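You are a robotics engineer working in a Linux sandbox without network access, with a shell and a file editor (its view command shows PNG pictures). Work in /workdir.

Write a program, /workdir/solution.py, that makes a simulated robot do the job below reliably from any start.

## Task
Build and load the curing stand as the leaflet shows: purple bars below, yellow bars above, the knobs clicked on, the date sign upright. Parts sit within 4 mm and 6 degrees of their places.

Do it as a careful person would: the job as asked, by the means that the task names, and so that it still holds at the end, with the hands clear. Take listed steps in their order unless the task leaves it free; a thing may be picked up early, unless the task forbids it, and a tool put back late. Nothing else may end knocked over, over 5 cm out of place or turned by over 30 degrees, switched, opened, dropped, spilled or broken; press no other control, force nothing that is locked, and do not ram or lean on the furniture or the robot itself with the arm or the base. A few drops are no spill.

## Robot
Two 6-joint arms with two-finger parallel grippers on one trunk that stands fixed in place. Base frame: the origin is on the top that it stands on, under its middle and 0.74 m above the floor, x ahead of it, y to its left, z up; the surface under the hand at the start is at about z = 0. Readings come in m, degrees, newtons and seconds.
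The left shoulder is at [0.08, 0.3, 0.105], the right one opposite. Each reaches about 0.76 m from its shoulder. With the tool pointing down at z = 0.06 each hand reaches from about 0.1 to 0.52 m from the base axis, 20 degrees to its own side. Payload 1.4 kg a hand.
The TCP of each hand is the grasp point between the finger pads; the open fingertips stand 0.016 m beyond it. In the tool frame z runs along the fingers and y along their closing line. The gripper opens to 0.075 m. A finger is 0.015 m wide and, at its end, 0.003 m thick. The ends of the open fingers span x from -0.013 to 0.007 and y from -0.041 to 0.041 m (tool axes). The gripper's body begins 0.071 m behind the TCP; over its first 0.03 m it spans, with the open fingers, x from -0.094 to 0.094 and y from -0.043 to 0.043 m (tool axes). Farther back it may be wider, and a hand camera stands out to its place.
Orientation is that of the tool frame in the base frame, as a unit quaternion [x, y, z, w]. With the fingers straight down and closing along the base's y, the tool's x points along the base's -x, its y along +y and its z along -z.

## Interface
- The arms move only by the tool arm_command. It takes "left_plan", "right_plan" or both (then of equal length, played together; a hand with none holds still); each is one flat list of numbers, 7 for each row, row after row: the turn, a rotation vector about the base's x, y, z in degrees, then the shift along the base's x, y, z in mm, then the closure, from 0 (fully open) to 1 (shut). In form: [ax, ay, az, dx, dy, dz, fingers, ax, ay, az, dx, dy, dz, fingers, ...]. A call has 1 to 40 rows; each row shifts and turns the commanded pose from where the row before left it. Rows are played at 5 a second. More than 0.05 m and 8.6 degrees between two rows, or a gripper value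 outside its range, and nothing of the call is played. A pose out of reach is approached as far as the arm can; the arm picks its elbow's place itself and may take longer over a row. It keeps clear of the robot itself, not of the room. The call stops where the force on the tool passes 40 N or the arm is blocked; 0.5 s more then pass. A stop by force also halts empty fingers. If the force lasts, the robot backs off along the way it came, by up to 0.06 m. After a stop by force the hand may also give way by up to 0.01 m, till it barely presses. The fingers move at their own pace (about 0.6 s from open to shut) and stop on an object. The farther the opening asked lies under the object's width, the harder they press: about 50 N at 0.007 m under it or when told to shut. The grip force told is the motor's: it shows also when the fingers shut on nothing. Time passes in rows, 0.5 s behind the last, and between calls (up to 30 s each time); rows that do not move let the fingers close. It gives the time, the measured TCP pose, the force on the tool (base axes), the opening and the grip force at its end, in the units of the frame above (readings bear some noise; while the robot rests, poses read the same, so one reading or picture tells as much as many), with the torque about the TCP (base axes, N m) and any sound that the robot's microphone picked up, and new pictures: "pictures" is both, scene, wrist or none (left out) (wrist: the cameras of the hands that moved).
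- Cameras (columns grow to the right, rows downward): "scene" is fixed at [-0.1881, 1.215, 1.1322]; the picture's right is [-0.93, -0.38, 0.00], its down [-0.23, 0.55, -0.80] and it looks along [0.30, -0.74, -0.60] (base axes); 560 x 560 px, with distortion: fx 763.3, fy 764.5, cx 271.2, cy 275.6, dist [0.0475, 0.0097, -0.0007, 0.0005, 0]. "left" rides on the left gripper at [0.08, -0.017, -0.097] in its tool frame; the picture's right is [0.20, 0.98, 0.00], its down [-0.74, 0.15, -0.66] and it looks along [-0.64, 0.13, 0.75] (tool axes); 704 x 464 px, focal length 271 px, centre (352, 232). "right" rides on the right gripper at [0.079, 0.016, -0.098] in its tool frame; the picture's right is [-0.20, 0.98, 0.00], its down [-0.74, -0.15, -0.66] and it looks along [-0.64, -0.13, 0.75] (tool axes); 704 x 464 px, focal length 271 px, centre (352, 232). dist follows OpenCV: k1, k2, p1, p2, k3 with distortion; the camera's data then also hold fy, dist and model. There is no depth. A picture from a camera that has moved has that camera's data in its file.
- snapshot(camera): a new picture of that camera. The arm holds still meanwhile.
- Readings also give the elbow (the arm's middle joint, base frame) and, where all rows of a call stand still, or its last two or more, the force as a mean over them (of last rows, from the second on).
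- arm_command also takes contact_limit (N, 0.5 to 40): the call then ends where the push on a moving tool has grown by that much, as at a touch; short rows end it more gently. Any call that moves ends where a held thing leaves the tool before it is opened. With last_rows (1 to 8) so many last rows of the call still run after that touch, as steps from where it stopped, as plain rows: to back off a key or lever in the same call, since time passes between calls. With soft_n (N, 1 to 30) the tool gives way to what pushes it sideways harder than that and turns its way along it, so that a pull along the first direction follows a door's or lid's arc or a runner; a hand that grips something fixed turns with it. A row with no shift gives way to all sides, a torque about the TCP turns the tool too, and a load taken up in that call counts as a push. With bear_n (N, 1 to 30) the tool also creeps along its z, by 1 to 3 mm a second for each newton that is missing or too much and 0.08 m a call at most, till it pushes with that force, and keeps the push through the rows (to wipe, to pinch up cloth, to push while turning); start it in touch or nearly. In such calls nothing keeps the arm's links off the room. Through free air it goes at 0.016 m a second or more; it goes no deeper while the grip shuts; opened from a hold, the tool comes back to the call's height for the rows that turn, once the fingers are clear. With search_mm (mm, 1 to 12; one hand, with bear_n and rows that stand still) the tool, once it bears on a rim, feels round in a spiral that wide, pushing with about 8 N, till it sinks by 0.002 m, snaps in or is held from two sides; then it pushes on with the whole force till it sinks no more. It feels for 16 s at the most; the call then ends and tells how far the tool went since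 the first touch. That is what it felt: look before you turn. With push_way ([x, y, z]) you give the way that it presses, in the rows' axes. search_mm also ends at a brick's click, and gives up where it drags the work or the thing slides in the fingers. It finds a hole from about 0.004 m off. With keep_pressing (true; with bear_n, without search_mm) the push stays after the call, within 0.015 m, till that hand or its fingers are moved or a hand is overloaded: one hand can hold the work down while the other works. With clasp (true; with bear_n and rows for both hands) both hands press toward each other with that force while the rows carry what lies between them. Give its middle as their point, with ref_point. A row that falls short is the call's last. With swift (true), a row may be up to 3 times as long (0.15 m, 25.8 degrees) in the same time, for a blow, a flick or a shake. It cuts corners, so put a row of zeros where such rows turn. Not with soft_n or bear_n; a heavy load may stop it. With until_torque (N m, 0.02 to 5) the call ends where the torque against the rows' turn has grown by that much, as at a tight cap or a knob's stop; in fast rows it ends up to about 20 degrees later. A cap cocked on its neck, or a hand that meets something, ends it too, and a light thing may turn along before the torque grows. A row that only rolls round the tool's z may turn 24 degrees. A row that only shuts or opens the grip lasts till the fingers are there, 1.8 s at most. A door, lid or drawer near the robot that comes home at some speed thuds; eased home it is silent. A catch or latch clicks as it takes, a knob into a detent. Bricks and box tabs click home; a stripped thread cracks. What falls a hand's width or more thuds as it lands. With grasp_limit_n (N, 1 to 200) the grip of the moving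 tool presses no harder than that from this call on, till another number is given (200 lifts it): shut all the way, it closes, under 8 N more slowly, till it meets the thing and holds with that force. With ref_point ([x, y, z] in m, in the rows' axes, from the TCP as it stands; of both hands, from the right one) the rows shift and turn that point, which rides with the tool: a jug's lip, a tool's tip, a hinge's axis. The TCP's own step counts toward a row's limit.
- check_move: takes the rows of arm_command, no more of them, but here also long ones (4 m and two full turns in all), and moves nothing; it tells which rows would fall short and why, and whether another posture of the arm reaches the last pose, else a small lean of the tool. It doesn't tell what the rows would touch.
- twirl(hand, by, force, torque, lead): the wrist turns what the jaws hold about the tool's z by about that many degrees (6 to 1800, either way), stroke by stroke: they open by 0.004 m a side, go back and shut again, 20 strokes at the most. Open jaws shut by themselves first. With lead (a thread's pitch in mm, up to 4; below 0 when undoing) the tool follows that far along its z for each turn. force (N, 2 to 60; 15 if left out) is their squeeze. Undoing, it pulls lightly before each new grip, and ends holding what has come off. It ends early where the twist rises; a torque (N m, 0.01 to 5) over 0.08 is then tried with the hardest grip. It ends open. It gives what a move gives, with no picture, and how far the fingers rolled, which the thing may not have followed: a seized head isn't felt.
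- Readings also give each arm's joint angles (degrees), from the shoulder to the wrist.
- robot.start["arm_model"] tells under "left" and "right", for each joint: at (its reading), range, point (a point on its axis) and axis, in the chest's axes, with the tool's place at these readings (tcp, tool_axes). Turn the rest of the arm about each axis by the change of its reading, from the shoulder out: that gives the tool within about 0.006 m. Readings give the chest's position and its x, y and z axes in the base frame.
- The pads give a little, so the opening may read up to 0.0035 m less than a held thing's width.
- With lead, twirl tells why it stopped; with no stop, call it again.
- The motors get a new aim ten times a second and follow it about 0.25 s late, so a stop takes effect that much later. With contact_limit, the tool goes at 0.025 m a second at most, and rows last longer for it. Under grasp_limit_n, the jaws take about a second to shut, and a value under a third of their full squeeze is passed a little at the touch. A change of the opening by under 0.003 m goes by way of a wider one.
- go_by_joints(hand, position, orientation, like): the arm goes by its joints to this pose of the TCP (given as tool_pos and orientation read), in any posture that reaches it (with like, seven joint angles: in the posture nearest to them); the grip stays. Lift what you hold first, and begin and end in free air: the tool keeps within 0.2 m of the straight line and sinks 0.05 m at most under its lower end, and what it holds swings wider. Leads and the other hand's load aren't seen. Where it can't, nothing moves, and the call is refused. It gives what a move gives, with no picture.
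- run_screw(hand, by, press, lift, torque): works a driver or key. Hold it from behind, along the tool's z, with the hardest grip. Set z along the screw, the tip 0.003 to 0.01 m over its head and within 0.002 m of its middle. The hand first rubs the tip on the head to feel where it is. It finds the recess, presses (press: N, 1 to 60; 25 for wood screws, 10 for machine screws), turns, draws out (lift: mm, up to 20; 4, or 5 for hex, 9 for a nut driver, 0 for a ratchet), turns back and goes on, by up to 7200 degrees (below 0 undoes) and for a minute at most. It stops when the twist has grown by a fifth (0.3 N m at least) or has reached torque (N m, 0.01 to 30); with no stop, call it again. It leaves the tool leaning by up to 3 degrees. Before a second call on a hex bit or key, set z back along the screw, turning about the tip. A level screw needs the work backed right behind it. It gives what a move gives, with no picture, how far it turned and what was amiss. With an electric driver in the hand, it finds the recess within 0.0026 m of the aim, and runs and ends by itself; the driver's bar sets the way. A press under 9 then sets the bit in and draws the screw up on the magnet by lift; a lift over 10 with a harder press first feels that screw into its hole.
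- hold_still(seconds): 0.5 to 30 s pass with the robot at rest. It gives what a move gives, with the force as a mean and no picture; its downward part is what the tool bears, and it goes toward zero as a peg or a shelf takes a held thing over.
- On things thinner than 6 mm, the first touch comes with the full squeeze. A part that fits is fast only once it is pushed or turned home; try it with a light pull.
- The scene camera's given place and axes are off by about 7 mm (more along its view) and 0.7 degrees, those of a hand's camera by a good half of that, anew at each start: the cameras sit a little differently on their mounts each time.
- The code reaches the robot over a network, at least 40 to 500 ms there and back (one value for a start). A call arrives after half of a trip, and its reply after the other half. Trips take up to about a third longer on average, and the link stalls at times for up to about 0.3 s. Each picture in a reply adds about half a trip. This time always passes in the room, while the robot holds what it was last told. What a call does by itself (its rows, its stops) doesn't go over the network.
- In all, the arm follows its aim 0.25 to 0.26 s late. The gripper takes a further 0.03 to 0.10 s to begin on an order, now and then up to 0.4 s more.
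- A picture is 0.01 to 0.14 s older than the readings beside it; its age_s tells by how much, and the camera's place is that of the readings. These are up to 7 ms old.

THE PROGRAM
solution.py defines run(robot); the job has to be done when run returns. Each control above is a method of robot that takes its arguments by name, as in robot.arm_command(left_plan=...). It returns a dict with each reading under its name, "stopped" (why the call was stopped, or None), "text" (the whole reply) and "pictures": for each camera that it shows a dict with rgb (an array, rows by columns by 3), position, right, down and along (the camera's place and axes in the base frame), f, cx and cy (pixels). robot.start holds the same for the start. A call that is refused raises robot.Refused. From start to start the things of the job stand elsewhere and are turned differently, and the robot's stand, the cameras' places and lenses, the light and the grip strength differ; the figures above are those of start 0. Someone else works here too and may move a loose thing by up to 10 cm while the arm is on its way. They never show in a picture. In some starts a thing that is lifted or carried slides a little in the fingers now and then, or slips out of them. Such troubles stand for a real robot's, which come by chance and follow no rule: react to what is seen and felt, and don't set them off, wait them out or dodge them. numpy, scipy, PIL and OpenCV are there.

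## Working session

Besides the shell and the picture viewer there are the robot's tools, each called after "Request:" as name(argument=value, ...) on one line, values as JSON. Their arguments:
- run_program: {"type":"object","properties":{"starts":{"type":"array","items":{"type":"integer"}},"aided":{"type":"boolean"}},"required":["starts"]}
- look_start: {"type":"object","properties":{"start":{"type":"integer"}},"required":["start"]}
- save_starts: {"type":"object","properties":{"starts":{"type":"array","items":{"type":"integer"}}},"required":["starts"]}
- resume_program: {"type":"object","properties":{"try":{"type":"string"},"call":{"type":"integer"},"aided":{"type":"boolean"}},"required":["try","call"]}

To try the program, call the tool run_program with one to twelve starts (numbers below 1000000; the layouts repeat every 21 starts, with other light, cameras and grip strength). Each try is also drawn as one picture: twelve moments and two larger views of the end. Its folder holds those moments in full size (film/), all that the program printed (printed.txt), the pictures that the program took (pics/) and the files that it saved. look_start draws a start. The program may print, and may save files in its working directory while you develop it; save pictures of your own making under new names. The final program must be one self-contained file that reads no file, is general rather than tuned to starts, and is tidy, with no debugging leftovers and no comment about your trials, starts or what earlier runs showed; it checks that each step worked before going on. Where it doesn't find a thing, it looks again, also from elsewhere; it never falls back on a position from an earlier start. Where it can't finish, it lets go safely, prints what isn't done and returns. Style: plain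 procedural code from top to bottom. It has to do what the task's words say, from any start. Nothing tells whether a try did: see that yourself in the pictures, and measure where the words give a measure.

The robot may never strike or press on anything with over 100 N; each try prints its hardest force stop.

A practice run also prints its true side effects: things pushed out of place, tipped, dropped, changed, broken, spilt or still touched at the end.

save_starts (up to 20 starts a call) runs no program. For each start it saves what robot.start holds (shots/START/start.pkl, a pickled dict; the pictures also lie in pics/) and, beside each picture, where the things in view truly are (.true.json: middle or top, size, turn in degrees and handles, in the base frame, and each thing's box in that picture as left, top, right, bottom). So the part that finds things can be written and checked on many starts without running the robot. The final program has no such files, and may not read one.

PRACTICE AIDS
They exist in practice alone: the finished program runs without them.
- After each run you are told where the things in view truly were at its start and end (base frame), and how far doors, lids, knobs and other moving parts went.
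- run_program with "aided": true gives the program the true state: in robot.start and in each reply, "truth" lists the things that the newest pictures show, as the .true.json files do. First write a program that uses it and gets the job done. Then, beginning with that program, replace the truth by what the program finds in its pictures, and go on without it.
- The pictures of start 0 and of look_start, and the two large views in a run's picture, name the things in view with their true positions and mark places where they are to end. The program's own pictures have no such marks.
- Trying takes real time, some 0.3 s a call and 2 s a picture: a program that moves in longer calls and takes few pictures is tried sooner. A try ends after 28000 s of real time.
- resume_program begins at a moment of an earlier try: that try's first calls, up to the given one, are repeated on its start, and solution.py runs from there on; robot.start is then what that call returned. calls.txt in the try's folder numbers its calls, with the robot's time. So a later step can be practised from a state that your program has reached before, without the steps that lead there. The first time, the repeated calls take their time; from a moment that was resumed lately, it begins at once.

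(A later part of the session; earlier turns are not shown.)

```bash
cd /workdir; grep -v "settle\|miss\|  load\|others $" runs/012_start37/printed.txt | sed 's/doubt \[[^]]*\]//; s/  */ /g' | cut -c1-150 | head -150
```

```text
[314] knob left grip 4 place 2 12.9 [0.39 0.3 ]
[317] target open 75 0.91 32 [-0.08 0.77 0.21] [-0.01 0. 0.03] 
[317] others holder 0.56/63
[321] shut 0.0217 [-0.8 0.42 0.45]
[322] ease 0.0 0.0 [-1.08 -0.47 -1.14] [ 0.23 0.4 -0.04] F [-1.2 0.8 0.1] 
[325] stand deck 0.93 329 [-1.28 -0.36 -1.16] [0. 0.01 0.27] 
[328] stand deck 0.97 315 [0.39 0.69 0.15] [-0.01 -0.03 0.08] 
[333] ease 0.0 2.0 [ 0.47 -0.05 0.64] [-0.35 -0.05 -0.27] F [ 0.1 -0.8 0.3] 
[334] ease 3 1.0 [-0.05 -2. 2.28] [-0.71 -0.37 -0.14] F [-1.3 2.7 3.1] snap
[338] stand deck 0.93 319 [ 0.01 -1.12 -0.44] [-0.02 0.03 0.36] 
[338] check 0.79 32 [-0.01 -1.23 1.44] [0.23 1.19 0.03] TRUE post [279. -35. 69.] yaw -88.0 tilt 0
[338] knob left grip 4 place 1 12.9 [0.31 0.48]
[341] target open 75 0.81 32 [0.01 2.41 0.09] [-0. 0. -0.23] 
[345] shut 0.0211 [-0.59 -0.3 -0.61]
[346] ease 0.0 0.0 [-0.17 -0.33 -1.56] [-0.12 0.26 0.07] F [ 0.6 0.3 -0.5] 
[349] stand deck 0.97 726 [ 0.24 -0.54 1.5 ] [-0.12 0.04 -0.27] 
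[352] stand deck 0.96 696 [ 0.55 0.66 -0.04] [-0.03 0.04 0.17] 
[356] ease 0.0 2.0 [-1.91 0.35 0.01] [0.14 0.29 0.06] F [ 0.2 -0.1 -0.5] 
[357] ease 3 1.0 [-1. -0.56 2.27] [-0.25 -0.04 -0.08] F [-0.5 0.6 4.1] snap
[361] stand deck 0.96 711 [-0.14 -0.28 -0.34] [ 0.02 0.02 -0.19] 
[361] check 0.79 32 [ 0.65 -1.43 1.56] [ 0.45 0.73 -0.1 ] TRUE knob [364. 207. 132.] yaw 107.0 tilt 0
[361] knob left grip 4 place 3 12.8 [0.28 0.55]
[363] target open 75 0.86 32 [ 0.46 0.56 -0.07] [-0. -0.01 -0.19] 
[366] shut 0.0211 [ 0.47 -0.57 1.04]
[367] ease 0.0 0.0 [-1.78 -2.72 -1.37] [-0.52 0.3 0.04] F [-0.5 0.7 0. ] 
[370] stand deck 0.95 587 [0.13 0.08 0.22] [-0.04 -0. 0.03] 
[373] stand deck 0.95 451 [0.04 0.57 0.13] [-0.01 -0.03 -0.02] 
[374] ease 0.0 2.0 [-1.1 -0.15 0.9 ] [0.21 0.27 0.08] F [-0.6 0.5 -0.5] 
[375] ease 3 1.0 [-0.11 -0.46 2.06] [-0.08 -0.11 0.01] F [ 0.1 -0.3 2.7] snap
[379] stand deck 0.93 547 [-0.19 -0.52 -0.25] [ 0.01 0.01 -0.01] 
[379] check 0.90 32 [ 0.31 -1.1 1.62] [ 0.75 -0.08 0.12] TRUE post [282. 209. 69.] yaw -34.0 tilt 0
[379] knob left grip 5 place 0 12.6 [0.44 0.26]
[381] target open 75 0.94 32 [-0.78 0.17 0.3 ] [0. 0. 0.16] 
[384] shut 0.0217 [-0.02 -1.23 0.61]
[385] ease 0.0 0.0 [-2.98 -0.17 -2.9 ] [-0.14 0.87 0.13] F [-1.2 0. -1.8] 
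[388] stand deck 0.90 145 [-0.7 -0.15 -1.39] [ 0.06 0. -0.15] 
[394] stand deck 0.89 224 [0.42 0.35 0.58] [ 0.05 -0.02 0.22] 
[399] ease 0.0 2.0 [ 1.67 -2.09 7.69] [-1.13 -0.89 0.08] F [-1.1 0. 1.2] 
[402] stand deck 0.89 189 [-0.09 0. -0.22] [ 0.05 -0.01 -0.03] 
[408] stand deck 0.88 221 [-0.38 -0. 0.5 ] [ 0.04 -0.01 0.04] 
[409] ease 0.0 2.0 [ 0.29 -0.48 2.65] [-0.25 -0.36 -0.18] F [ 1.5 -0.8 -0.1] 
[410] ease 3 1.0 [ 0.6 -1.22 0.71] [-0.38 -0.16 -0.29] F [-0.8 0.3 0.8] snap
 [411] heard: pop
[414] stand deck 0.90 130 [ 0.81 -0.99 -0.53] [-0. -0.01 -0.18] 
[414] check 0.80 32 [ 0.11 -1.89 1.82] [ 0.58 -0.22 -0.06] TRUE knob [361. -37. 133.] yaw 66.0 tilt 1
[414] yellow left grip 5 place 0 13.4 [ 0.26 -0.15]
[416] target open 75 0.95 123 [-1.16 -0.3 0.42] [0.12 0.1 0.26] 
[420] shut 0.0245 [0.06 0.24 0.33]
[421] ease 0.0 0.0 [-1.38 1.3 -7.34] [ 1.1 0.9 -0.28] F [ 1.6 -1.8 -0.1] 
[424] stand deck 0.94 408 [1.59 1.63 0.81] [-0.01 -0.03 0.09] 
[428] stand deck 0.92 477 [-0.12 -0.31 0.37] [ 0.02 -0.05 -0.1 ] 
[429] ease 0.0 2.0 [ 0.57 -1.07 1.96] [-0.04 -0.13 -0.08] F [ 0.6 -0.5 1.1] 
[430] ease 3 1.0 [-0.85 0.22 0.27] [-0.08 -0.02 0.03] F [-0.7 0.1 1.2] 
[434] stand deck 0.92 377 [-0.83 -0.51 -0.54] [ 0.02 -0.02 -0.03] 
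[434] check 0.92 123 [-0.5 -0.34 1.53] [ 0.05 -0.91 0.21] TRUE bar [323. 158. 150.] yaw -1.0 tilt 0
[434] yellow right grip 6 place 3 13.2 [ 0.54 -0.23]
[437] target open 75 0.97 106 [-0.44 0.82 0.47] [0.01 0.09 0.24] 
[443] shut 0.0245 [-0.71 -0.76 -1.16]
[444] ease 0.0 0.0 [ -6.93 -0.83 -10.65] [-0.34 2.24 0.1 ] F [ 0.8 0. -0.9] 
[447] stand deck 0.95 277 [ 1.45 -1.36 1.67] [ 0.07 -0.05 -0.41] 
[453] stand deck 0.84 349 [0.19 0.17 0.28] [ 0. 0. -0.04] 
[455] ease 0.0 2.0 [-0.13 -0.07 2.12] [ 0.23 -0.57 -0.26] F [-0.7 -1. -1.6] 
[456] ease 3 1.0 [-1.27 -0.05 0.62] [-0.26 -0.2 0.01] F [ 0.1 -0.1 2.9] 
[460] stand deck 0.94 237 [-1.19 0.53 -0.42] [0.03 0.01 0.21] 
[460] check 0.57 112 [-1.7 0.02 0.55] [ 0.09 -0.49 -0.35] TRUE bar [320. 14. 150.] yaw -1.0 tilt 0
[460] yellow right grip 21 place 2 11.6 [ 0.1 -0.02]
[463] target open 75 0.95 96 [-1.79 1.69 0.49] [-0.01 0.06 0.67] 
[469] shut 0.0245 [-0.92 -0.54 -0.45]
[470] ease 0.0 0.0 [ 0.11 -3.07 -3.61] [-0.94 -0.7 0.03] F [-0.2 -0.1 -2.4] 
[474] stand deck 0.96 144 [-0.01 -0.19 0.44] [0.03 0.01 0.07] 
[480] stand deck 0.86 226 [ 0.33 0.12 -0.12] [-0.04 -0.01 -0.05] 
[483] ease 0.0 2.0 [0.28 0.41 1.78] [ 0.48 -0.39 -0.25] F [-0.1 0.1 -1.6] 
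[484] ease 3 1.0 [-0.18 0.46 0.12] [ 0.09 -0.02 0.32] F [0. 0.8 2.9] 
[488] stand deck 0.92 107 [-1.2 0.04 -0.4 ] [-0.01 0.03 0.14] 
[488] check 0.47 91 [-1.49 1.07 1.05] [-0.33 0.41 0.02] TRUE bar [321. 63. 150.] yaw 179.0 tilt 0
[488] yellow left grip 23 place 1 11.4 [ 0.15 -0.25]
[492] target open 54 0.98 110 [-1.66 1.16 -0.38] [-0.14 -0.1 0.4 ] 
[496] shut 0.0245 [ 0.69 -0.38 0.75]
[497] ease 0.0 0.0 [-1.17 3.93 -9.59] [ 2.08 0.17 -0.17] F [ 0.1 -1. -1.3] 
[501] stand deck 0.92 186 [ 1.52 0.73 -0.88] [-0.06 -0.06 -0.04] 
[507] stand deck 0.94 276 [ 0.21 0.52 -0.1 ] [-0.07 0.06 0.09] 
[508] ease 0.0 2.0 [1.01 0.04 2.56] [-0.22 -0.36 0.05] F [ 0.3 0.6 -1.2] 
[509] ease 3 1.0 [ 0.46 -0.93 0.73] [-0.06 -0.12 -0.01] F [0.2 0.4 0.6] 
[513] stand deck 0.90 122 [-0.56 -0.3 -0.43] [-0.04 -0.03 -0.13] 
[513] check 0.56 113 [ 0.66 -0.84 0.86] [0.23 0.02 0.24] TRUE bar [324. 110. 150.] yaw 179.0 tilt 0
[513] sign left grip 5 place 0 13.9 [0.32 0.38]
[516] target open 64 0.90 45 [-1.52 -0.03 -0.04] [ 0.02 -0.01 0.79] 
[520] shut 0.0028 [ 0.79 -0.57 0.4 ]
[521] ease 0.0 0.0 [ 0.08 -0.31 -0.56] [-0.23 0.06 0.21] F [1.6 0.5 0.1] 
[525] stand base 0.78 277 [-1.47 0.16 -0.11] [-0.02 -0.03 0.18] 
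[529] stand base 0.86 288 [0.47 0.11 0.15] [-0.01 -0.03 0.15] 
[531] ease 0.0 2.0 [ 0.53 -1.16 0.33] [-0.33 0.03 -0.05] F [ 0.2 -0.1 -0.8] 
[532] ease 0 1.0 [ 0.52 -1.07 0.55] [-0.25 0.12 -0.04] F [-0.1 0.7 1. ] 
[536] stand base 0.89 324 [-0.05 0.01 -0.07] [ 0. -0.02 0.02] 
[536] check 0.06 38 [-1.61 -0.75 -0.38] [ 0.7 -1.55 -0.03] TRUE sign [213. 90. 2.] yaw -93.0 tilt 90
Trouble: the sign part is not in its place
[580] stand 0.84 0.84 [ 0.66 -0.72 0.02]
[580] gone sign [227.46 89.73 7.34] 0.07 156
[580] found sign [ 21.03 321.87 -0. ] [0. 0. 1.] 0.49 152
Trouble: no loose sign part is in sight
[617] stand 0.84 0.84 [-0.43 0.13 0.02]
[617] found sign [ 1.77 -56.28 -0. ] [-0. -0. 1.] 0.41 263
Trouble: no loose sign part is in sight
[654] stand 0.84 0.84 [ 0.16 -0.21 0.03]
[654] found sign [-39.35 277.01 0. ] [ 0. -0. 1.] 0.39 109
Trouble: no loose sign part is in sight
[693] stand 0.86 0.86 [-0.07 0.13 0.01]
[693] found sign [ 196.08 -832.38 -0. ] [-0. 0. 1.] 0.51 230
Trouble: no loose sign part is in sight
[733] stand 0.86 0.86 [-0.09 -0.04 0.03]
[733] found sign [279.68 229.54 -0. ] [-0. 0. 1.] 0.31 366
Trouble: no loose sign part is in sight
Not done: ['sign']
 real 1819 s, cpu 53 s
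```

```bash
cd /workdir; ls; wc -l src/*; ls runs; cat dev/hook.py; cat dev/build.py
```

```text
dev
pics
runs
shots
solution.py
src
start0
tmp
  160 src/s1_arm.py
  110 src/s2_shapes.py
  224 src/s3_see.py
  121 src/s4_cal.py
   97 src/s5_find.py
  226 src/s6_plan.py
  130 src/s7_move.py
  112 src/s8_survey.py
  207 src/s9_work.py
 1387 total
002_start1
003_start2
004_start2
005_start13
005_start14
005_start16
005_start6
006_start2
007_start21
007_start22
007_start24
007_start25
007_start26
007_start29
007_start32
008_start37
009_start37
010_start37
011_start37
012_start37


# ======== development only
import pickle as _pk, time as _tm, os as _os, traceback as _tb
np.set_printoptions(precision=2, suppress=True, linewidth=200)
class _Logged:
    def __init__(s, robot, n=0):
        s._r, s.n, s.start, s.Refused = robot, n, robot.start, robot.Refused
        s.f = open('log.pk', 'wb'); s._put('start', {}, robot.start)
    def _put(s, name, kw, r):
        q = dict(r)
        if q.get('pictures'):
            q['pictures'] = {k: dict(p, rgb=cv2.imencode('.png', np.asarray(p['rgb']))[1]) for k, p in q['pictures'].items()}
        state = (dict((h, dict(a)) for h, a in ARMS.items()), [dict(t) for t in THINGS]) if q.get('pictures') else None
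        _pk.dump((s.n, name, kw, q, state), s.f); s.f.flush()
    def __getattr__(s, name):
        def call(**kw):
            try: r = getattr(s._r, name)(**kw)
            except s.Refused as e: print('REFUSED', name, e); raise
            s.n += 1; s._put(name, kw, r); CALL[0] = s.n
            if r.get('truth'): TRUTH[:] = r['truth']
            if r.get('heard') and r['heard'] != 'snap': print('  [%d] heard: %s' % (s.n, r['heard']))
            if r.get('stopped'): print('  [%d] stopped: %s' % (s.n, r['stopped']))
            return r
        return call
CALL = [0]; TRUTH = []
def truth(thing):
    if not TRUTH: return ''
    c = apply(thing['T'], np.vstack(SHAPES[thing['kind']]['solids'])); c = (c.min(0) + c.max(0)) / 2
    t = min(TRUTH, key=lambda t: np.linalg.norm(t['centre'] - c))
    return 'TRUE %s %s yaw %s tilt %s' % (t['name'].split()[-1], np.array(t['centre']) * 1e3, t['yaw'], t['tilt'])
def dbg(*a): print('[%d]' % CALL[0], *a)
def checkpoint(): _pk.dump((ARMS, THINGS, CLUTTER.astype(np.float32), CALIBRATION), open('cp%03d.pk' % CALL[0], 'wb'))
def restore(robot):
    run_, n = open('/workdir/dev/resume.txt').read().split()
    a, t, c, cal = _pk.load(open('/workdir/runs/%s/cp%03d.pk' % (run_, int(n)), 'rb'))
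    for h in a: a[h].setdefault('aim', joints_of(h, a[h]['command'], True)); a[h].setdefault('load', None)
    ARMS.update(a); THINGS[:] = t; CLUTTER[:] = c; CALIBRATION[:] = cal; robot.n = CALL[0] = int(n)
_run = run
def run(robot):
    t0 = _tm.time(); robot = _Logged(robot)
    try:
        if robot.start['t'] > 1: restore(robot); go_on(robot)
        else: _run(robot)
    except Exception: print(_tb.format_exc())
    print(' ' * 2400 + 'real %.0f s, cpu %.0f s' % (_tm.time() - t0, _tm.process_time()))
import sys,glob,re
extra=[a for a in sys.argv[1:] if a.endswith('.py')]
text=''
for f in sorted(glob.glob('/workdir/src/s*.py'))+extra:
    s=re.sub(r'^from s\d\w*_\w+ import \*\n','',open(f).read(),flags=re.M)
    if 'final' in sys.argv: s=re.sub(r'^ *(dbg|checkpoint)\(.*\n','',s,flags=re.M)
    text+=s
if 'final' not in sys.argv: text+=open('/workdir/dev/hook.py').read()
open('/workdir/solution.py','w').write(text); compile(text,'s','exec'); print(text.count('\n'),'lines')
```

```bash
cd /workdir; cat src/s1_arm.py src/s2_shapes.py
```

```text
"""Builds and loads the soap curing stand with two arms and their hand cameras.

The program calibrates both arms on a survey of the table, finds the parts by colour and by
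their edges, and then follows the leaflet: purple bars, posts, deck, knobs, yellow bars, sign.
Lengths are in m (the drawings of the parts in mm), angles in degrees, poses are 4 x 4 matrices.
"""
import cv2
import numpy as np
from scipy.spatial import ConvexHull
from scipy.spatial.transform import Rotation

# ---------------------------------------------------------------- poses

X, Y, Z = 0, 1, 2
RANDOM = np.random.default_rng(0)


def turn(axis, degrees):
    angle = np.radians(degrees)
    T = np.zeros(np.shape(angle) + (4, 4)) + np.eye(4)
    i, j = (axis + 1) % 3, (axis + 2) % 3
    T[..., i, i] = T[..., j, j] = np.cos(angle)
    T[..., j, i], T[..., i, j] = np.sin(angle), -np.sin(angle)
    return T


def shift(x, y, z):
    T = np.zeros(np.broadcast(x, y, z).shape + (4, 4)) + np.eye(4)
    T[..., 0, 3], T[..., 1, 3], T[..., 2, 3] = x, y, z
    return T


def up(T, height):
    return shift(0, 0, height) @ T


def inv(T):
    return np.linalg.inv(T)


def apply(T, points):
    return points @ np.swapaxes(T[..., :3, :3], -1, -2) + T[..., None, :3, 3]


def unit(v):
    return v / np.maximum(np.linalg.norm(v, axis=-1, keepdims=True), 1e-12)


def moved(T, step):
    """T turned about its own origin by step[:3] (radians, base axes) and shifted by step[3:]."""
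    out = shift(*(T[:3, 3] + step[3:]))
    out[:3, :3] = Rotation.from_rotvec(step[:3]).as_matrix() @ T[:3, :3]
    return out


def step_between(A, B):
    return np.r_[Rotation.from_matrix(B[:3, :3] @ A[:3, :3].T).as_rotvec(), B[:3, 3] - A[:3, 3]]


def carried_to(lever):
    """What a body's step does at a point that lies so far from its origin."""
    J = np.eye(6)
    J[3:, :3] = np.cross(np.eye(3), lever).T
    return J


def spread(tilt, yaw, across, height):
    """Standard deviations of a step, from degrees and mm."""
    return np.r_[np.radians([tilt, tilt, yaw]), np.array([across, across, height]) / 1000]


# ---------------------------------------------------------------- the arms

SIDE = {"left": 1.0, "right": -1.0}
SENSE = {"left": np.array([-1.0, 1, 1, 1, 1, 1]), "right": np.array([1.0, 1, 1, 1, -1, -1])}
ZERO = np.array([0.0, 0, 90, 90, 90, 0])
LOW = np.array([-148.0, -88, 28, -88, 2, -118])
HIGH = np.array([173.0, 118, 175, 88, 178, 118])
DOWN = turn(Y, 180)
FLANGE = shift(-0.044, 0, -0.1663) @ DOWN
GIVE = np.array([0, 0.045, 0.12, 0.35, 1.0, 0])  # degrees that a joint bends for each N m
FOOT = {hand: shift(0.06, 0.3 * side, 0) for hand, side in SIDE.items()}
# The true foot and the joint offsets come from the calibration; mount, command and reading are added later.
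ARMS = {hand: dict(foot=FOOT[hand] @ turn(Y, -1), offsets=np.zeros(6)) for hand in SIDE}


def arm_frames(hand, q, told=False):
    """Shoulder, elbow, forearm's end, wrist and tool for joint angles q: the true ones, or as the robot tells them."""
    a = (np.asarray(q, float) - ZERO) * SENSE[hand]
    shoulder = (FOOT[hand] if told else ARMS[hand]["foot"]) @ turn(Z, a[..., 0]) @ shift(0.02, 0, 0.105)
    elbow = shoulder @ turn(Y, a[..., 1]) @ shift(0, 0, 0.264)
    forearm = elbow @ turn(Y, a[..., 2]) @ shift(0.245, 0, 0.06)
    wrist = forearm @ turn(Y, a[..., 3]) @ shift(0, 0, -0.074)
    return shoulder, elbow, forearm, wrist, wrist @ turn(X, a[..., 4]) @ turn(Z, a[..., 5]) @ FLANGE


def tool_of(hand, q, told=False):
    return arm_frames(hand, q, told)[-1]


def joints_of(hand, T, told=False):
    """Joint angles for tool poses T; NaN where they are out of reach."""
    wrist = inv(FOOT[hand] if told else ARMS[hand]["foot"]) @ T @ inv(FLANGE)
    w = wrist[..., :3, 3] - [0, 0, 0.105]
    swing = np.arctan2(w[..., 1], w[..., 0])
    M = turn(Z, -np.degrees(swing)) @ wrist
    pitch = np.arctan2(M[..., 0, 2], M[..., 2, 2])
    u = np.hypot(w[..., 0], w[..., 1]) - 0.02 + 0.074 * np.sin(pitch)
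    v = w[..., 2] + 0.074 * np.cos(pitch)
    upper, lower = 0.264, np.hypot(0.245, 0.06)
    cosine = (u * u + v * v - upper**2 - lower**2) / (2 * upper * lower)
    bend = np.arccos(np.where(np.abs(cosine) <= 1, cosine, np.nan))
    lift = np.arctan2(u, v) - np.arctan2(lower * np.sin(bend), upper + lower * np.cos(bend))
    fold = bend - np.arctan2(0.245, 0.06)
    sway, roll = -np.arcsin(np.clip(M[..., 1, 2], -1, 1)), np.arctan2(M[..., 1, 0], M[..., 1, 1])
    return np.degrees(np.stack([swing, lift, fold, pitch - lift - fold, sway, roll], -1)) * SENSE[hand] + ZERO


def sag(hand, q):
    """How far the joints bend under the arm's own weight; the readings do not show it."""
    frames = arm_frames(hand, q)
    points = [F[..., :3, 3] for F in frames[:4]] + [(frames[4] @ [-0.03, 0, -0.11, 1])[..., :3]]
    masses = [0.7, 1.2, 0.95, 0.4, 0.9]
    torque = np.zeros(np.shape(q))
    for k in range(4):
        axis = frames[k][..., :3, X if k == 3 else Y]
        lever = sum(m * (p - points[k]) for m, p in zip(masses[k + 1:], points[k + 1:]))
        torque[..., k + 1] = -9.81 * np.cross(axis, lever)[..., Z]
    return GIVE * torque * SENSE[hand]


def true_joints(hand, read):
    return read + ARMS[hand]["offsets"] + sag(hand, read)


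def read_joints(hand, true):
    rough = true - ARMS[hand]["offsets"]
    return rough - sag(hand, rough)


def room(hand, q):
    """Degrees left to the nearest joint limit, for true joint angles q."""
    read = read_joints(hand, q)
    return np.nan_to_num(np.minimum(read - LOW, HIGH - read).min(-1), nan=-99.0)


def told_tool(reply, hand):
    T = shift(*reply[hand + "_tool_pos"])
    T[:3, :3] = Rotation.from_quat(reply[hand + "_orientation"]).as_matrix()
    return T


def told_camera(picture):
    C = shift(*picture["position"])
    C[:3, :3] = Rotation.from_matrix(np.c_[picture["right"], picture["down"], picture["along"]]).as_matrix()
    return C


def told_joints(reply, hand):
    return joints_of(hand, told_tool(reply, hand), told=True)
from s1_arm import *


# ---------------------------------------------------------------- shapes

def box(x0, x1, y0, y1, z0, z1):
    return np.array([[x, y, z] for x in (x0, x1) for y in (y0, y1) for z in (z0, z1)], float)


def lathe(*profile, sides=20):
    """Corners of a round solid about z, from pairs of radius and height."""
    angles = np.arange(sides) * 2 * np.pi / sides
    return np.array([[r * np.cos(a), r * np.sin(a), z] for r, z in profile for a in angles])


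def make_shape(solids, holes=(), gap=2.5):
    """Faces, bounding boxes and points along the edges of convex solids with round holes."""
    planes, edges = [], []
    for k, corners in enumerate(solids):
        hull = ConvexHull(corners)
        planes.append(np.unique(hull.equations.round(6), axis=0) * [1, 1, 1, 0.001])
        for f, triangle in enumerate(hull.simplices):
            for m, g in enumerate(hull.neighbors[f]):
                normals = hull.equations[[f, g], :3]
                if f < g and normals[0] @ normals[1] < 0.9995:
                    a, b = corners[np.delete(triangle, m)]
                    count = max(1, int(np.linalg.norm(b - a) / gap))
                    for t in (np.arange(count) + 0.5) / count:
                        edges.append(np.r_[(a + t * (b - a)) / 1000, unit(b - a), normals.ravel(), k])
    edges = np.array(edges)
    for k, faces in enumerate(planes):
        heights = edges[:, :3] @ faces[:, :3].T + faces[:, 3]
        parallel = np.maximum(edges[:, 6:9] @ faces[:, :3].T, edges[:, 9:12] @ faces[:, :3].T) > 0.999
        flush = (heights.max(1) < 1e-5) & (parallel & (heights > -1e-5)).any(1)
        edges = edges[(edges[:, 12] == k) | ~(flush | (heights.max(1) < -1e-5))]
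    for x, y, z, r in holes:
        rim = [np.r_[([x, y, z] + r * p) / 1000, -p[1], p[0], 0, 0, 0, 1, 0, 0, 1, -1] for p in lathe((1, 0))]
        edges = np.vstack([edges, rim])
    low, high = np.array([[c.min(0), c.max(0)] for c in solids]).transpose(1, 0, 2) / 1000
    return dict(solids=[c / 1000 for c in solids], planes=planes, middles=(low + high) / 2, halves=(high - low) / 2,
                points=edges[:, :3], tangents=edges[:, 3:6], normals=edges[:, 6:12].reshape(-1, 2, 3),
                sharp=((edges[:, 6:9] * edges[:, 9:12]).sum(1) < 0.8) | (edges[:, 12] < 0))


def finger_solids(side, apart=0.0):
    cuts = [box(back, 7, side * (apart + inner), side * (apart + outer), z, z)[::2] for z, back, inner, outer in
            ((13.2, -2.6, -1.0, 1.8), (6, -11.4, -0.8, 3.1), (-13, -28, 0, 6.5), (-50, -58, 1.6, 22), (-62, -62, 2, 23.5))]
    return [np.vstack(pair) for pair in zip(cuts, cuts[1:])]


def jaw_outline(apart):
    """Both fingers, with only the edges that stand out against the room."""
    shape = make_shape(finger_solids(1, apart) + finger_solids(-1, apart), gap=1.5)
    points = shape["points"] * 1000
    use = (points[:, Z] > -45) & ((apart > 0) | ((points[:, X] > 6) & (np.abs(points[:, Y]) > 1.7)))
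    return dict(shape, sharp=np.zeros(use.sum(), bool), **{key: shape[key][use] for key in ("points", "tangents", "normals")})


def frame_solids(feet, floor):
    """A slatted frame, long along x, with four pockets whose floor lies at that height."""
    solids, top = [], floor + 6
    for s in (1, -1):
        solids += [box(s * 108, s * 136, -55, 55, feet, floor), box(-108, 108, s * 28, s * 52, feet, floor),
                   box(-108, 108, s * 46.6, s * 52, floor, top)]
        for a, b in ((-100, -86.2), (-57.8, -38.2), (-9.8, 9.8), (38.2, 57.8), (86.2, 100)):
            solids.append(np.vstack([box(a, b, s * 28, s * 46.6, floor, top - 3), box(a + 3, b - 3, s * 28, s * 46.6, top, top)]))
    return solids


def slot_solids(y):
    """The walls of a slot for the sign, with its middle at y."""
    return [box(-33.5, 33.5, y - 7, y - 3, 7.5, 26), box(-33.5, 33.5, y + 3, y + 7, 7.5, 26),
            box(-33.5, -31, y - 3, y + 3, 7.5, 26), box(31, 33.5, y - 3, y + 3, 7.5, 26)]


CORNERS = [(122, 41), (-122, 41), (122, -41), (-122, -41)]
BAR = make_shape([box(-44.1, 44.1, -12.2, 12.2, -29.6, 29.6)])
POST = [lathe((10, 15.6), (10, 102)), lathe((4.9, 102), (4.9, 123), (3, 126)), lathe((3.9, 0), (5.9, 3), (5.9, 15.6))]
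RACK = [box(-97, 97, -20, 20, 6, 22), box(-97, 97, -30, 30, 0, 6)]
RACK_HOLES = (-75, -25, 25, 75)
SHAPES = {
    "finger": make_shape(finger_solids(1) + [box(-90, 7, -33, 24, -71, -62)]),
    "thumb": make_shape(finger_solids(-1) + [box(-90, 7, -24, 33, -71, -62)]),
    "jaws": jaw_outline(37.5),
    "shut jaws": jaw_outline(0),
    "palm": make_shape([box(-94, 7, -43, 43, -101, -70)]),
    "base": make_shape(frame_solids(4.3, 20) + slot_solids(-76) + [box(-40, 40, -84, -52, 0.5, 7.5)],
                       [(x, y, 20, 6.2) for x, y in CORNERS]),
    "deck": make_shape(frame_solids(0.5, 12), [(x, y, 12, 5.7) for x, y in CORNERS]),
    "purple": BAR,
    "yellow": BAR,
    "post": make_shape(POST),
    "knob": make_shape([lathe((11.5, 0), (11.5, 11), (10.6, 15.4), (8.1, 19.1), (4.4, 21.6), (0.5, 22.5))]),
    "sign": make_shape([box(-30, 30, -2, 2, 0, 45)]),
    "holder": make_shape(slot_solids(0) + [box(-36, 36, -20, 20, 0, 8)]),
    "rack": make_shape(RACK),
    "full rack": make_shape(RACK + [solid + [x, 0, 6] for x in RACK_HOLES for solid in POST[:2]]),
    "leaflet": make_shape([box(0, 8, -210, 210, 0, 300)], gap=6),
    "trunk": make_shape([lathe((47, 0), (47, 42)), lathe((33, 42), (33, 100)), box(-150, 15, -22, 22, 100, 500)], gap=20),
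    "pedestal": make_shape([lathe((42, 0), (42, 150))], gap=20),
    "parked arm": make_shape([box(-150, 60, -50, 50, 130, 400), box(-120, 330, -60, 60, 220, 520)], gap=20),
}
MATERIAL = {"purple": "purple", "yellow": "yellow", "knob": "red", "sign": "dark", "leaflet": "paper"}


def gaps(points, thing):
    """How far the points are from the boxes round the thing's solids; below 0 inside."""
    shape = SHAPES[thing["kind"]]
    out = np.abs(apply(inv(thing["T"]), points)[..., None, :] - shape["middles"]) - shape["halves"]
    return (np.linalg.norm(np.maximum(out, 0), axis=-1) + np.minimum(out.max(-1), 0)).min(-1)
```

```bash
cd /workdir; cat src/s6_plan.py
```

```text
from s5_find import *


# ---------------------------------------------------------------- keeping clear

THINGS = []
CLUTTER = np.ones(GROUND.shape[:2])
CLUTTER_TOP = 0.1
OPEN = 0.075
FAR = 0.04  # gaps wider than this are not told apart
PARKED = np.array([-45.0, -22, 90, 75, 90, 0])
# Balls (x, y, z, radius) that fill one finger, and the rest of the left hand with its camera.
FINGER_BALLS = np.array([[x, y, z, r] for z, back, outer, r in
                         ((15.5, -2.6, 1.8, 1), (6, -11.4, 3.1, 1), (-3, -19, 5, 1), (-13, -28, 6.5, 2), (-25, -38, 11.5, 2),
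                          (-37, -47, 16.5, 3), (-50, -58, 22, 3), (-66, -88, 22, 5))
                         for x in np.linspace(back + 1, 6, 2 + int(-back / 14)) for y in (0, outer - 1)]) / 1000
HAND_BALLS = np.array([[x, y, -79, 15] for x in np.linspace(-82, -5, 5) for y in (-31, -10, 10, 31)]
                      + [[-44, 0, z, r] for z, r in ((-110, 33), (-135, 33), (-165, 40), (-200, 42), (-240, 45))]
                      + [[x, -x / 6, -116, 13] for x in (0, 20, 40, 60)] + [[90, -18, -112, 22]]) / 1000


def balls_of(hand, q, width, load):
    """Middles and radii of balls that fill the arm, its hand and its load at joint angles q."""
    shoulder, elbow, forearm, _, tool = arm_frames(hand, q)
    balls = np.vstack([FINGER_BALLS, FINGER_BALLS * [1, -1, 1, 1], HAND_BALLS * [1, SIDE[hand], 1, 1]])
    if load:
        points = apply(load["grip"], SHAPES[load["kind"]]["points"][::4])
        balls = np.vstack([balls, np.c_[points, np.zeros(len(points))]])
    sides = np.r_[np.repeat([0.5, -0.5], len(FINGER_BALLS)), np.zeros(len(balls) - 2 * len(FINGER_BALLS))]
    middles = balls[:, :3] + np.multiply.outer(width, np.outer(sides, [0, 1, 0]))
    links = [(1 - t) * A[..., None, :3, 3] + t * B[..., None, :3, 3]
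             for A, B, start in ((shoulder, elbow, 0.6), (elbow, forearm, 0.2)) for t in np.arange(start, 0.99, 0.2)]
    links.append(elbow[..., None, :3, 3])
    return np.concatenate([apply(tool, middles)] + links, -2), np.r_[balls[:, 3], [0.045] * len(links)]


def without(*left_out):
    return [thing for thing in THINGS if not any(thing is skip for skip in left_out)]


def obstacles(hand, *left_out):
    other = "left" if hand == "right" else "right"
    parked = dict(kind="parked arm", T=FOOT[other] @ turn(Z, PARKED[0] * SENSE[other][0]))
    return without(*left_out) + [parked]


def free_space(points, radii, things):
    """The gap that each ball leaves to the things and the clutter."""
    radii = np.broadcast_to(radii, points.shape[:-1])
    cells = np.clip(np.rint((points[..., :2] - GROUND[0, 0, :2]) / CELL).astype(int), 0, np.array(CLUTTER.shape) - 1)
    gap = np.hypot(np.maximum(CLUTTER[cells[..., 0], cells[..., 1]], 0), np.maximum(points[..., Z] - CLUTTER_TOP, 0)) - radii
    x, y, z, reach = *np.moveaxis(points, -1, 0).copy(), radii + FAR
    for thing in things:
        corners = apply(thing["T"], np.vstack(SHAPES[thing["kind"]]["solids"]))
        low, high = corners.min(0), corners.max(0)
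        near = (y > low[Y] - reach) & (y < high[Y] + reach) & (x > low[X] - reach) & (x < high[X] + reach) & (z < high[Z] + reach)
        if near.any():
            gap[near] = np.minimum(gap[near], gaps(points[near], thing) - radii[near])
    return np.minimum(gap, FAR)


def clearance(hand, q, width, things, load=None):
    """The least gap round the arm at joint angles q; the fingertips and the load may come close to the table."""
    points, radii = balls_of(hand, q, width, load)
    height = (points[..., Z] - radii) * np.where(radii < 0.0015, 5, 1)
    return np.minimum(free_space(points, radii, things), height).min(-1)


def densify(hand, corners):
    """Joint angles along a path through these ones, a small step apart."""
    path = [corners[0]]
    for a, b in zip(corners, corners[1:]):
        count = 1 + int(np.abs((b - a) * [1.5, 1.5, 1.5, 1, 1, 0.5]).max() / 3)
        path += list(np.linspace(a, b, count + 1)[1:])


def find_path(hand, start, end, width, things, load=None):
    """A path of joint angles that keeps clear of the things, by way of raised postures where needed; or None."""
    ends = np.array([start, end])
    end_gaps, end_places = clearance(hand, ends, width, things, load), tool_of(hand, ends)[:, :3, 3]
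    best, best_slack = None, -1
    for attempt in range(60):
        raised = ends.copy()
        raised[:, 1:5] = [-20, 85, 62, 90]
        share = np.full((2, 1), attempt / 5) if attempt < 6 else RANDOM.uniform(0.1, 1.1, (2, 6))
        vias = ends + share * (raised - ends) + (attempt >= 12) * RANDOM.normal(size=(2, 6)) * [8, 6, 6, 8, 10, 25]
        path = densify(hand, [start, *np.clip(vias, np.minimum(LOW + 6, ends), np.maximum(HIGH - 6, ends)), end])
        away = np.linalg.norm(tool_of(hand, path)[:, None, :3, 3] - end_places, axis=-1)
        gap = clearance(hand, path, width, things, load)
        wanted = np.minimum((end_gaps - 0.004 + 0.15 * away).min(1), 0.028)
        slack = (gap - wanted).min()
        if slack > best_slack and gap.min() > min(0.005, end_gaps.min() - 0.002):
            best, best_slack = path, slack
        if best_slack >= 0:
            break
    return best


# ---------------------------------------------------------------- grips and places

def grips(width, spots, leans, facing=np.eye(4)):
    """Grips across that width with the pads' ends at these spots of a part, leaning about the closing line."""
    return [(width / 1000, abs(spot[X]) / 50, shift(*np.array(spot) / 1000) @ facing @ turn(Y, -lean) @ DOWN @ shift(0, 0, -0.009))
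            for spot in spots for lean in leans]


def part(all_grips, same, entry, anchor, places, rise=0.045, release=np.eye(4)):
    """A kind of part: its grips, the turns that leave it the same, how deep it sits, on what, where, and how it is let go."""
    widths, costs, poses = map(np.array, zip(*all_grips))
    return dict(widths=widths, costs=costs, grips=poses, same=same, entry=entry, anchor=anchor, places=places, rise=rise, release=release)


HALF_TURNS = turn(Z, np.array([0, 180]))
ALL_ROUND = turn(Z, np.arange(0, 360, 20))
BAR_TURNS = np.vstack([HALF_TURNS, HALF_TURNS @ turn(X, 180)])
BAR_GRIPS = (grips(24.4, [(0, 0, 8), (-22, 0, 8), (22, 0, 8)], range(-45, 46, 15)) + grips(24.4, [(0, 0, 16), (-22, 0, 16), (22, 0, 16)], (52, 60))
             + grips(59.2, [(0, 0, 0), (-18, 0, 0), (18, 0, 0)], range(-60, 61, 15), turn(X, 90)))
POCKETS = [shift(x, 0, 0) @ turn(Z, 90) @ STANDING for x in (-0.072, -0.024, 0.024, 0.072)]
HOLES = [shift(x / 1000, y / 1000, 0) for x, y in CORNERS]
# The leaflet's steps, in their order. The sign goes in aslant, so that the hand stays clear of the deck above it.
PARTS = {
    "purple": part(BAR_GRIPS, BAR_TURNS, 0.006, "base", shift(0, 0, 0.02) @ POCKETS),
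    "post": part(grips(20, [(0, 0, 80)], range(-20, 91, 10)), ALL_ROUND, 0.014, "base", shift(0, 0, 0.006) @ HOLES),
    "deck": part(grips(24, [(x, y, 11) for x in (0, -48, 48) for y in (-40, 40)], range(-30, 31, 10)), HALF_TURNS, 0.024, "base",
                 [shift(0, 0, 0.108)], rise=0.036),
    "knob": part(grips(23, [(0, 0, 12)], range(-20, 61, 10)), ALL_ROUND, 0.012, "deck", shift(0, 0, 0.012) @ HOLES),
    "yellow": part(BAR_GRIPS, BAR_TURNS, 0.006, "deck", shift(0, 0, 0.012) @ POCKETS),
    "sign": part(grips(4, [(0, 0, 39), (-14, 0, 39), (14, 0, 39)], range(-50, 51, 10)), HALF_TURNS, 0.018, "base", [shift(0, -0.076, 0.008)],
                 rise=0.03, release=shift(0, 0.0005, 0.0105) @ turn(X, 13)),
}


def rate_grips(hand, kind, T, things, spare=0.014):
    """Ratings and tool poses for the part at pose T, by way of turning it and by grip; below 0 where one cannot be had."""
    tools = T @ PARTS[kind]["same"][:, None] @ PARTS[kind]["grips"]
    q = joints_of(hand, up(tools, PARTS[kind]["rise"] * np.array([0.1, 0.5, 1])[:, None, None]))
    slack = room(hand, q).min(0)
    rating, ok = np.full(slack.shape, -1.0), (slack > 2) & (tools[..., Z, Z] < -0.3)
    if ok.any():
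        grip = np.nonzero(ok)[1]
        gap = clearance(hand, q[:, ok], np.minimum(PARTS[kind]["widths"][grip] + spare, OPEN), things).min(0)
        strain = ramp(q[0, ok, 2], 65, 35) + np.abs(q[0, ok, 4] - 90) / 90 + 0.5 * (1 + tools[ok][:, Z, Z]) + PARTS[kind]["costs"][grip]
        eyes, mouth = (up(tools[ok], 0.02) @ ARMS[hand]["mount"])[:, :3, 3], up(T, PARTS[kind]["entry"] + 0.004)[:3, 3]
        blind = np.any([hidden(mouth, eyes, thing, 0.002) for thing in things], axis=0)
        rating[ok] = np.where(gap > 0.003, 4 + 2 * ramp(gap, 0.002, 0.012) + ramp(slack[ok], 3, 12) - strain - 0.7 * blind, -1)
    return rating, tools


def best_ways(hand, options):
    """For each grip, the best rating and its tool pose among these ratings and tool poses."""
    ratings, tools = (np.vstack(column) for column in zip(*options))
    return dict(hand=hand, ratings=ratings.max(0), tools=tools[ratings.argmax(0), np.arange(ratings.shape[1])])


def rate_picks(hand, thing):
    """The best way to take the thing with each grip. The shutting jaws may also turn a bar into line."""
    options = [rate_grips(hand, thing["kind"], thing["T"], obstacles(hand, thing))]
    for twist in (-15, 15, -25, 25, -35, 35, -45, 45) if thing["kind"] in ("purple", "yellow") and abs(thing["T"][Z, Z]) > 0.9 else ():
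        T = moved(thing["T"], np.r_[0, 0, np.radians(twist), 0, 0, 0])
        if free_space(apply(T, BAR["points"]), 0, obstacles(hand, thing)).min() > 0.004:
            rating, tools = rate_grips(hand, thing["kind"], T, obstacles(hand), OPEN)
            options.append((rating * (0.7 - abs(twist) / 150), tools))
    return dict(best_ways(hand, options), thing=thing)


def rate_puts(hand, thing, T, place=None):
    return dict(best_ways(hand, [rate_grips(hand, thing["kind"], T, obstacles(hand, thing))]), thing=thing, place=place)


def the(kind):
    return next(thing for thing in THINGS if thing["kind"] == kind)


def place_pose(kind, place):
    return the(PARTS[kind]["anchor"])["T"] @ PARTS[kind]["places"][place]


def free_places(kind):
    return sorted(set(range(len(PARTS[kind]["places"]))) - {thing.get("place") for thing in THINGS if thing["kind"] == kind})


def best_move(picks, puts, chance=0.0):
    """The best pair of a pick and a put with the same hand and grip; chance shuffles the ratings."""
    best = dict(rating=0)
    for pick in picks:
        for put in puts:
            both = pick["ratings"] + put["ratings"] + RANDOM.uniform(0, chance, len(put["ratings"]))
            rating = both * (np.minimum(pick["ratings"], put["ratings"]) > 0) * (pick["hand"] == put["hand"])
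            k = rating.argmax()
            if rating[k] > best["rating"]:
                best = dict(rating=rating[k], hand=pick["hand"], thing=pick["thing"], place=put["place"],
                            grip=k, take=pick["tools"][k], put=put["tools"][k])
    return best


def plan_relay(picks, puts, chance):
    """A move to a free spot on the table, if possible one from where the next move reaches a place."""
    best, thing = dict(rating=0), picks[0]["thing"]
    rests = RESTS.get(thing["kind"], [np.eye(4)])[thing["kind"] in ("post", "sign"):]
    for attempt in range(1500):
        if not rests or (attempt > 300 and best["rating"] > 20):
            break
        spot = shift(*RANDOM.uniform([0.08, -0.55], [0.52, 0.55]), 0) @ turn(Z, RANDOM.uniform(0, 360)) @ rests[attempt % len(rests)]
        if free_space(apply(spot, SHAPES[thing["kind"]]["points"][::3]), 0, without(thing)).min() > 0.018:
            ways = [rate_puts(hand, thing, spot) for hand in SIDE]
            move = best_move(picks, ways, chance)
            if move["rating"] > 0:
                move["rating"] = move["rating"] / 2 + 2 * best_move(ways, puts)["rating"]
                best = max(best, move, key=lambda option: option["rating"])
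    return best


def plan_move(kind, chance):
    """The next move for a part of that kind: to a free place if one grip can do that, else to a better spot."""
    loose = [thing for thing in THINGS if thing["kind"] == kind and "place" not in thing]
    if not loose:
        raise RuntimeError(f"no loose {kind} part is in sight")
    picks = [[rate_picks(hand, thing) for hand in SIDE] for thing in loose]
    puts = [rate_puts(hand, loose[0], place_pose(kind, place) @ PARTS[kind]["release"], place) for hand in SIDE for place in free_places(kind)]
    move = best_move(sum(picks, []), puts, chance)
    if move["rating"] == 0:
        move = plan_relay(max(picks, key=lambda pair: max(pick["ratings"].max() for pick in pair)), puts, chance)
    if move["rating"] == 0:
        raise RuntimeError(f"no hand can move the {kind} part")
    return move
```

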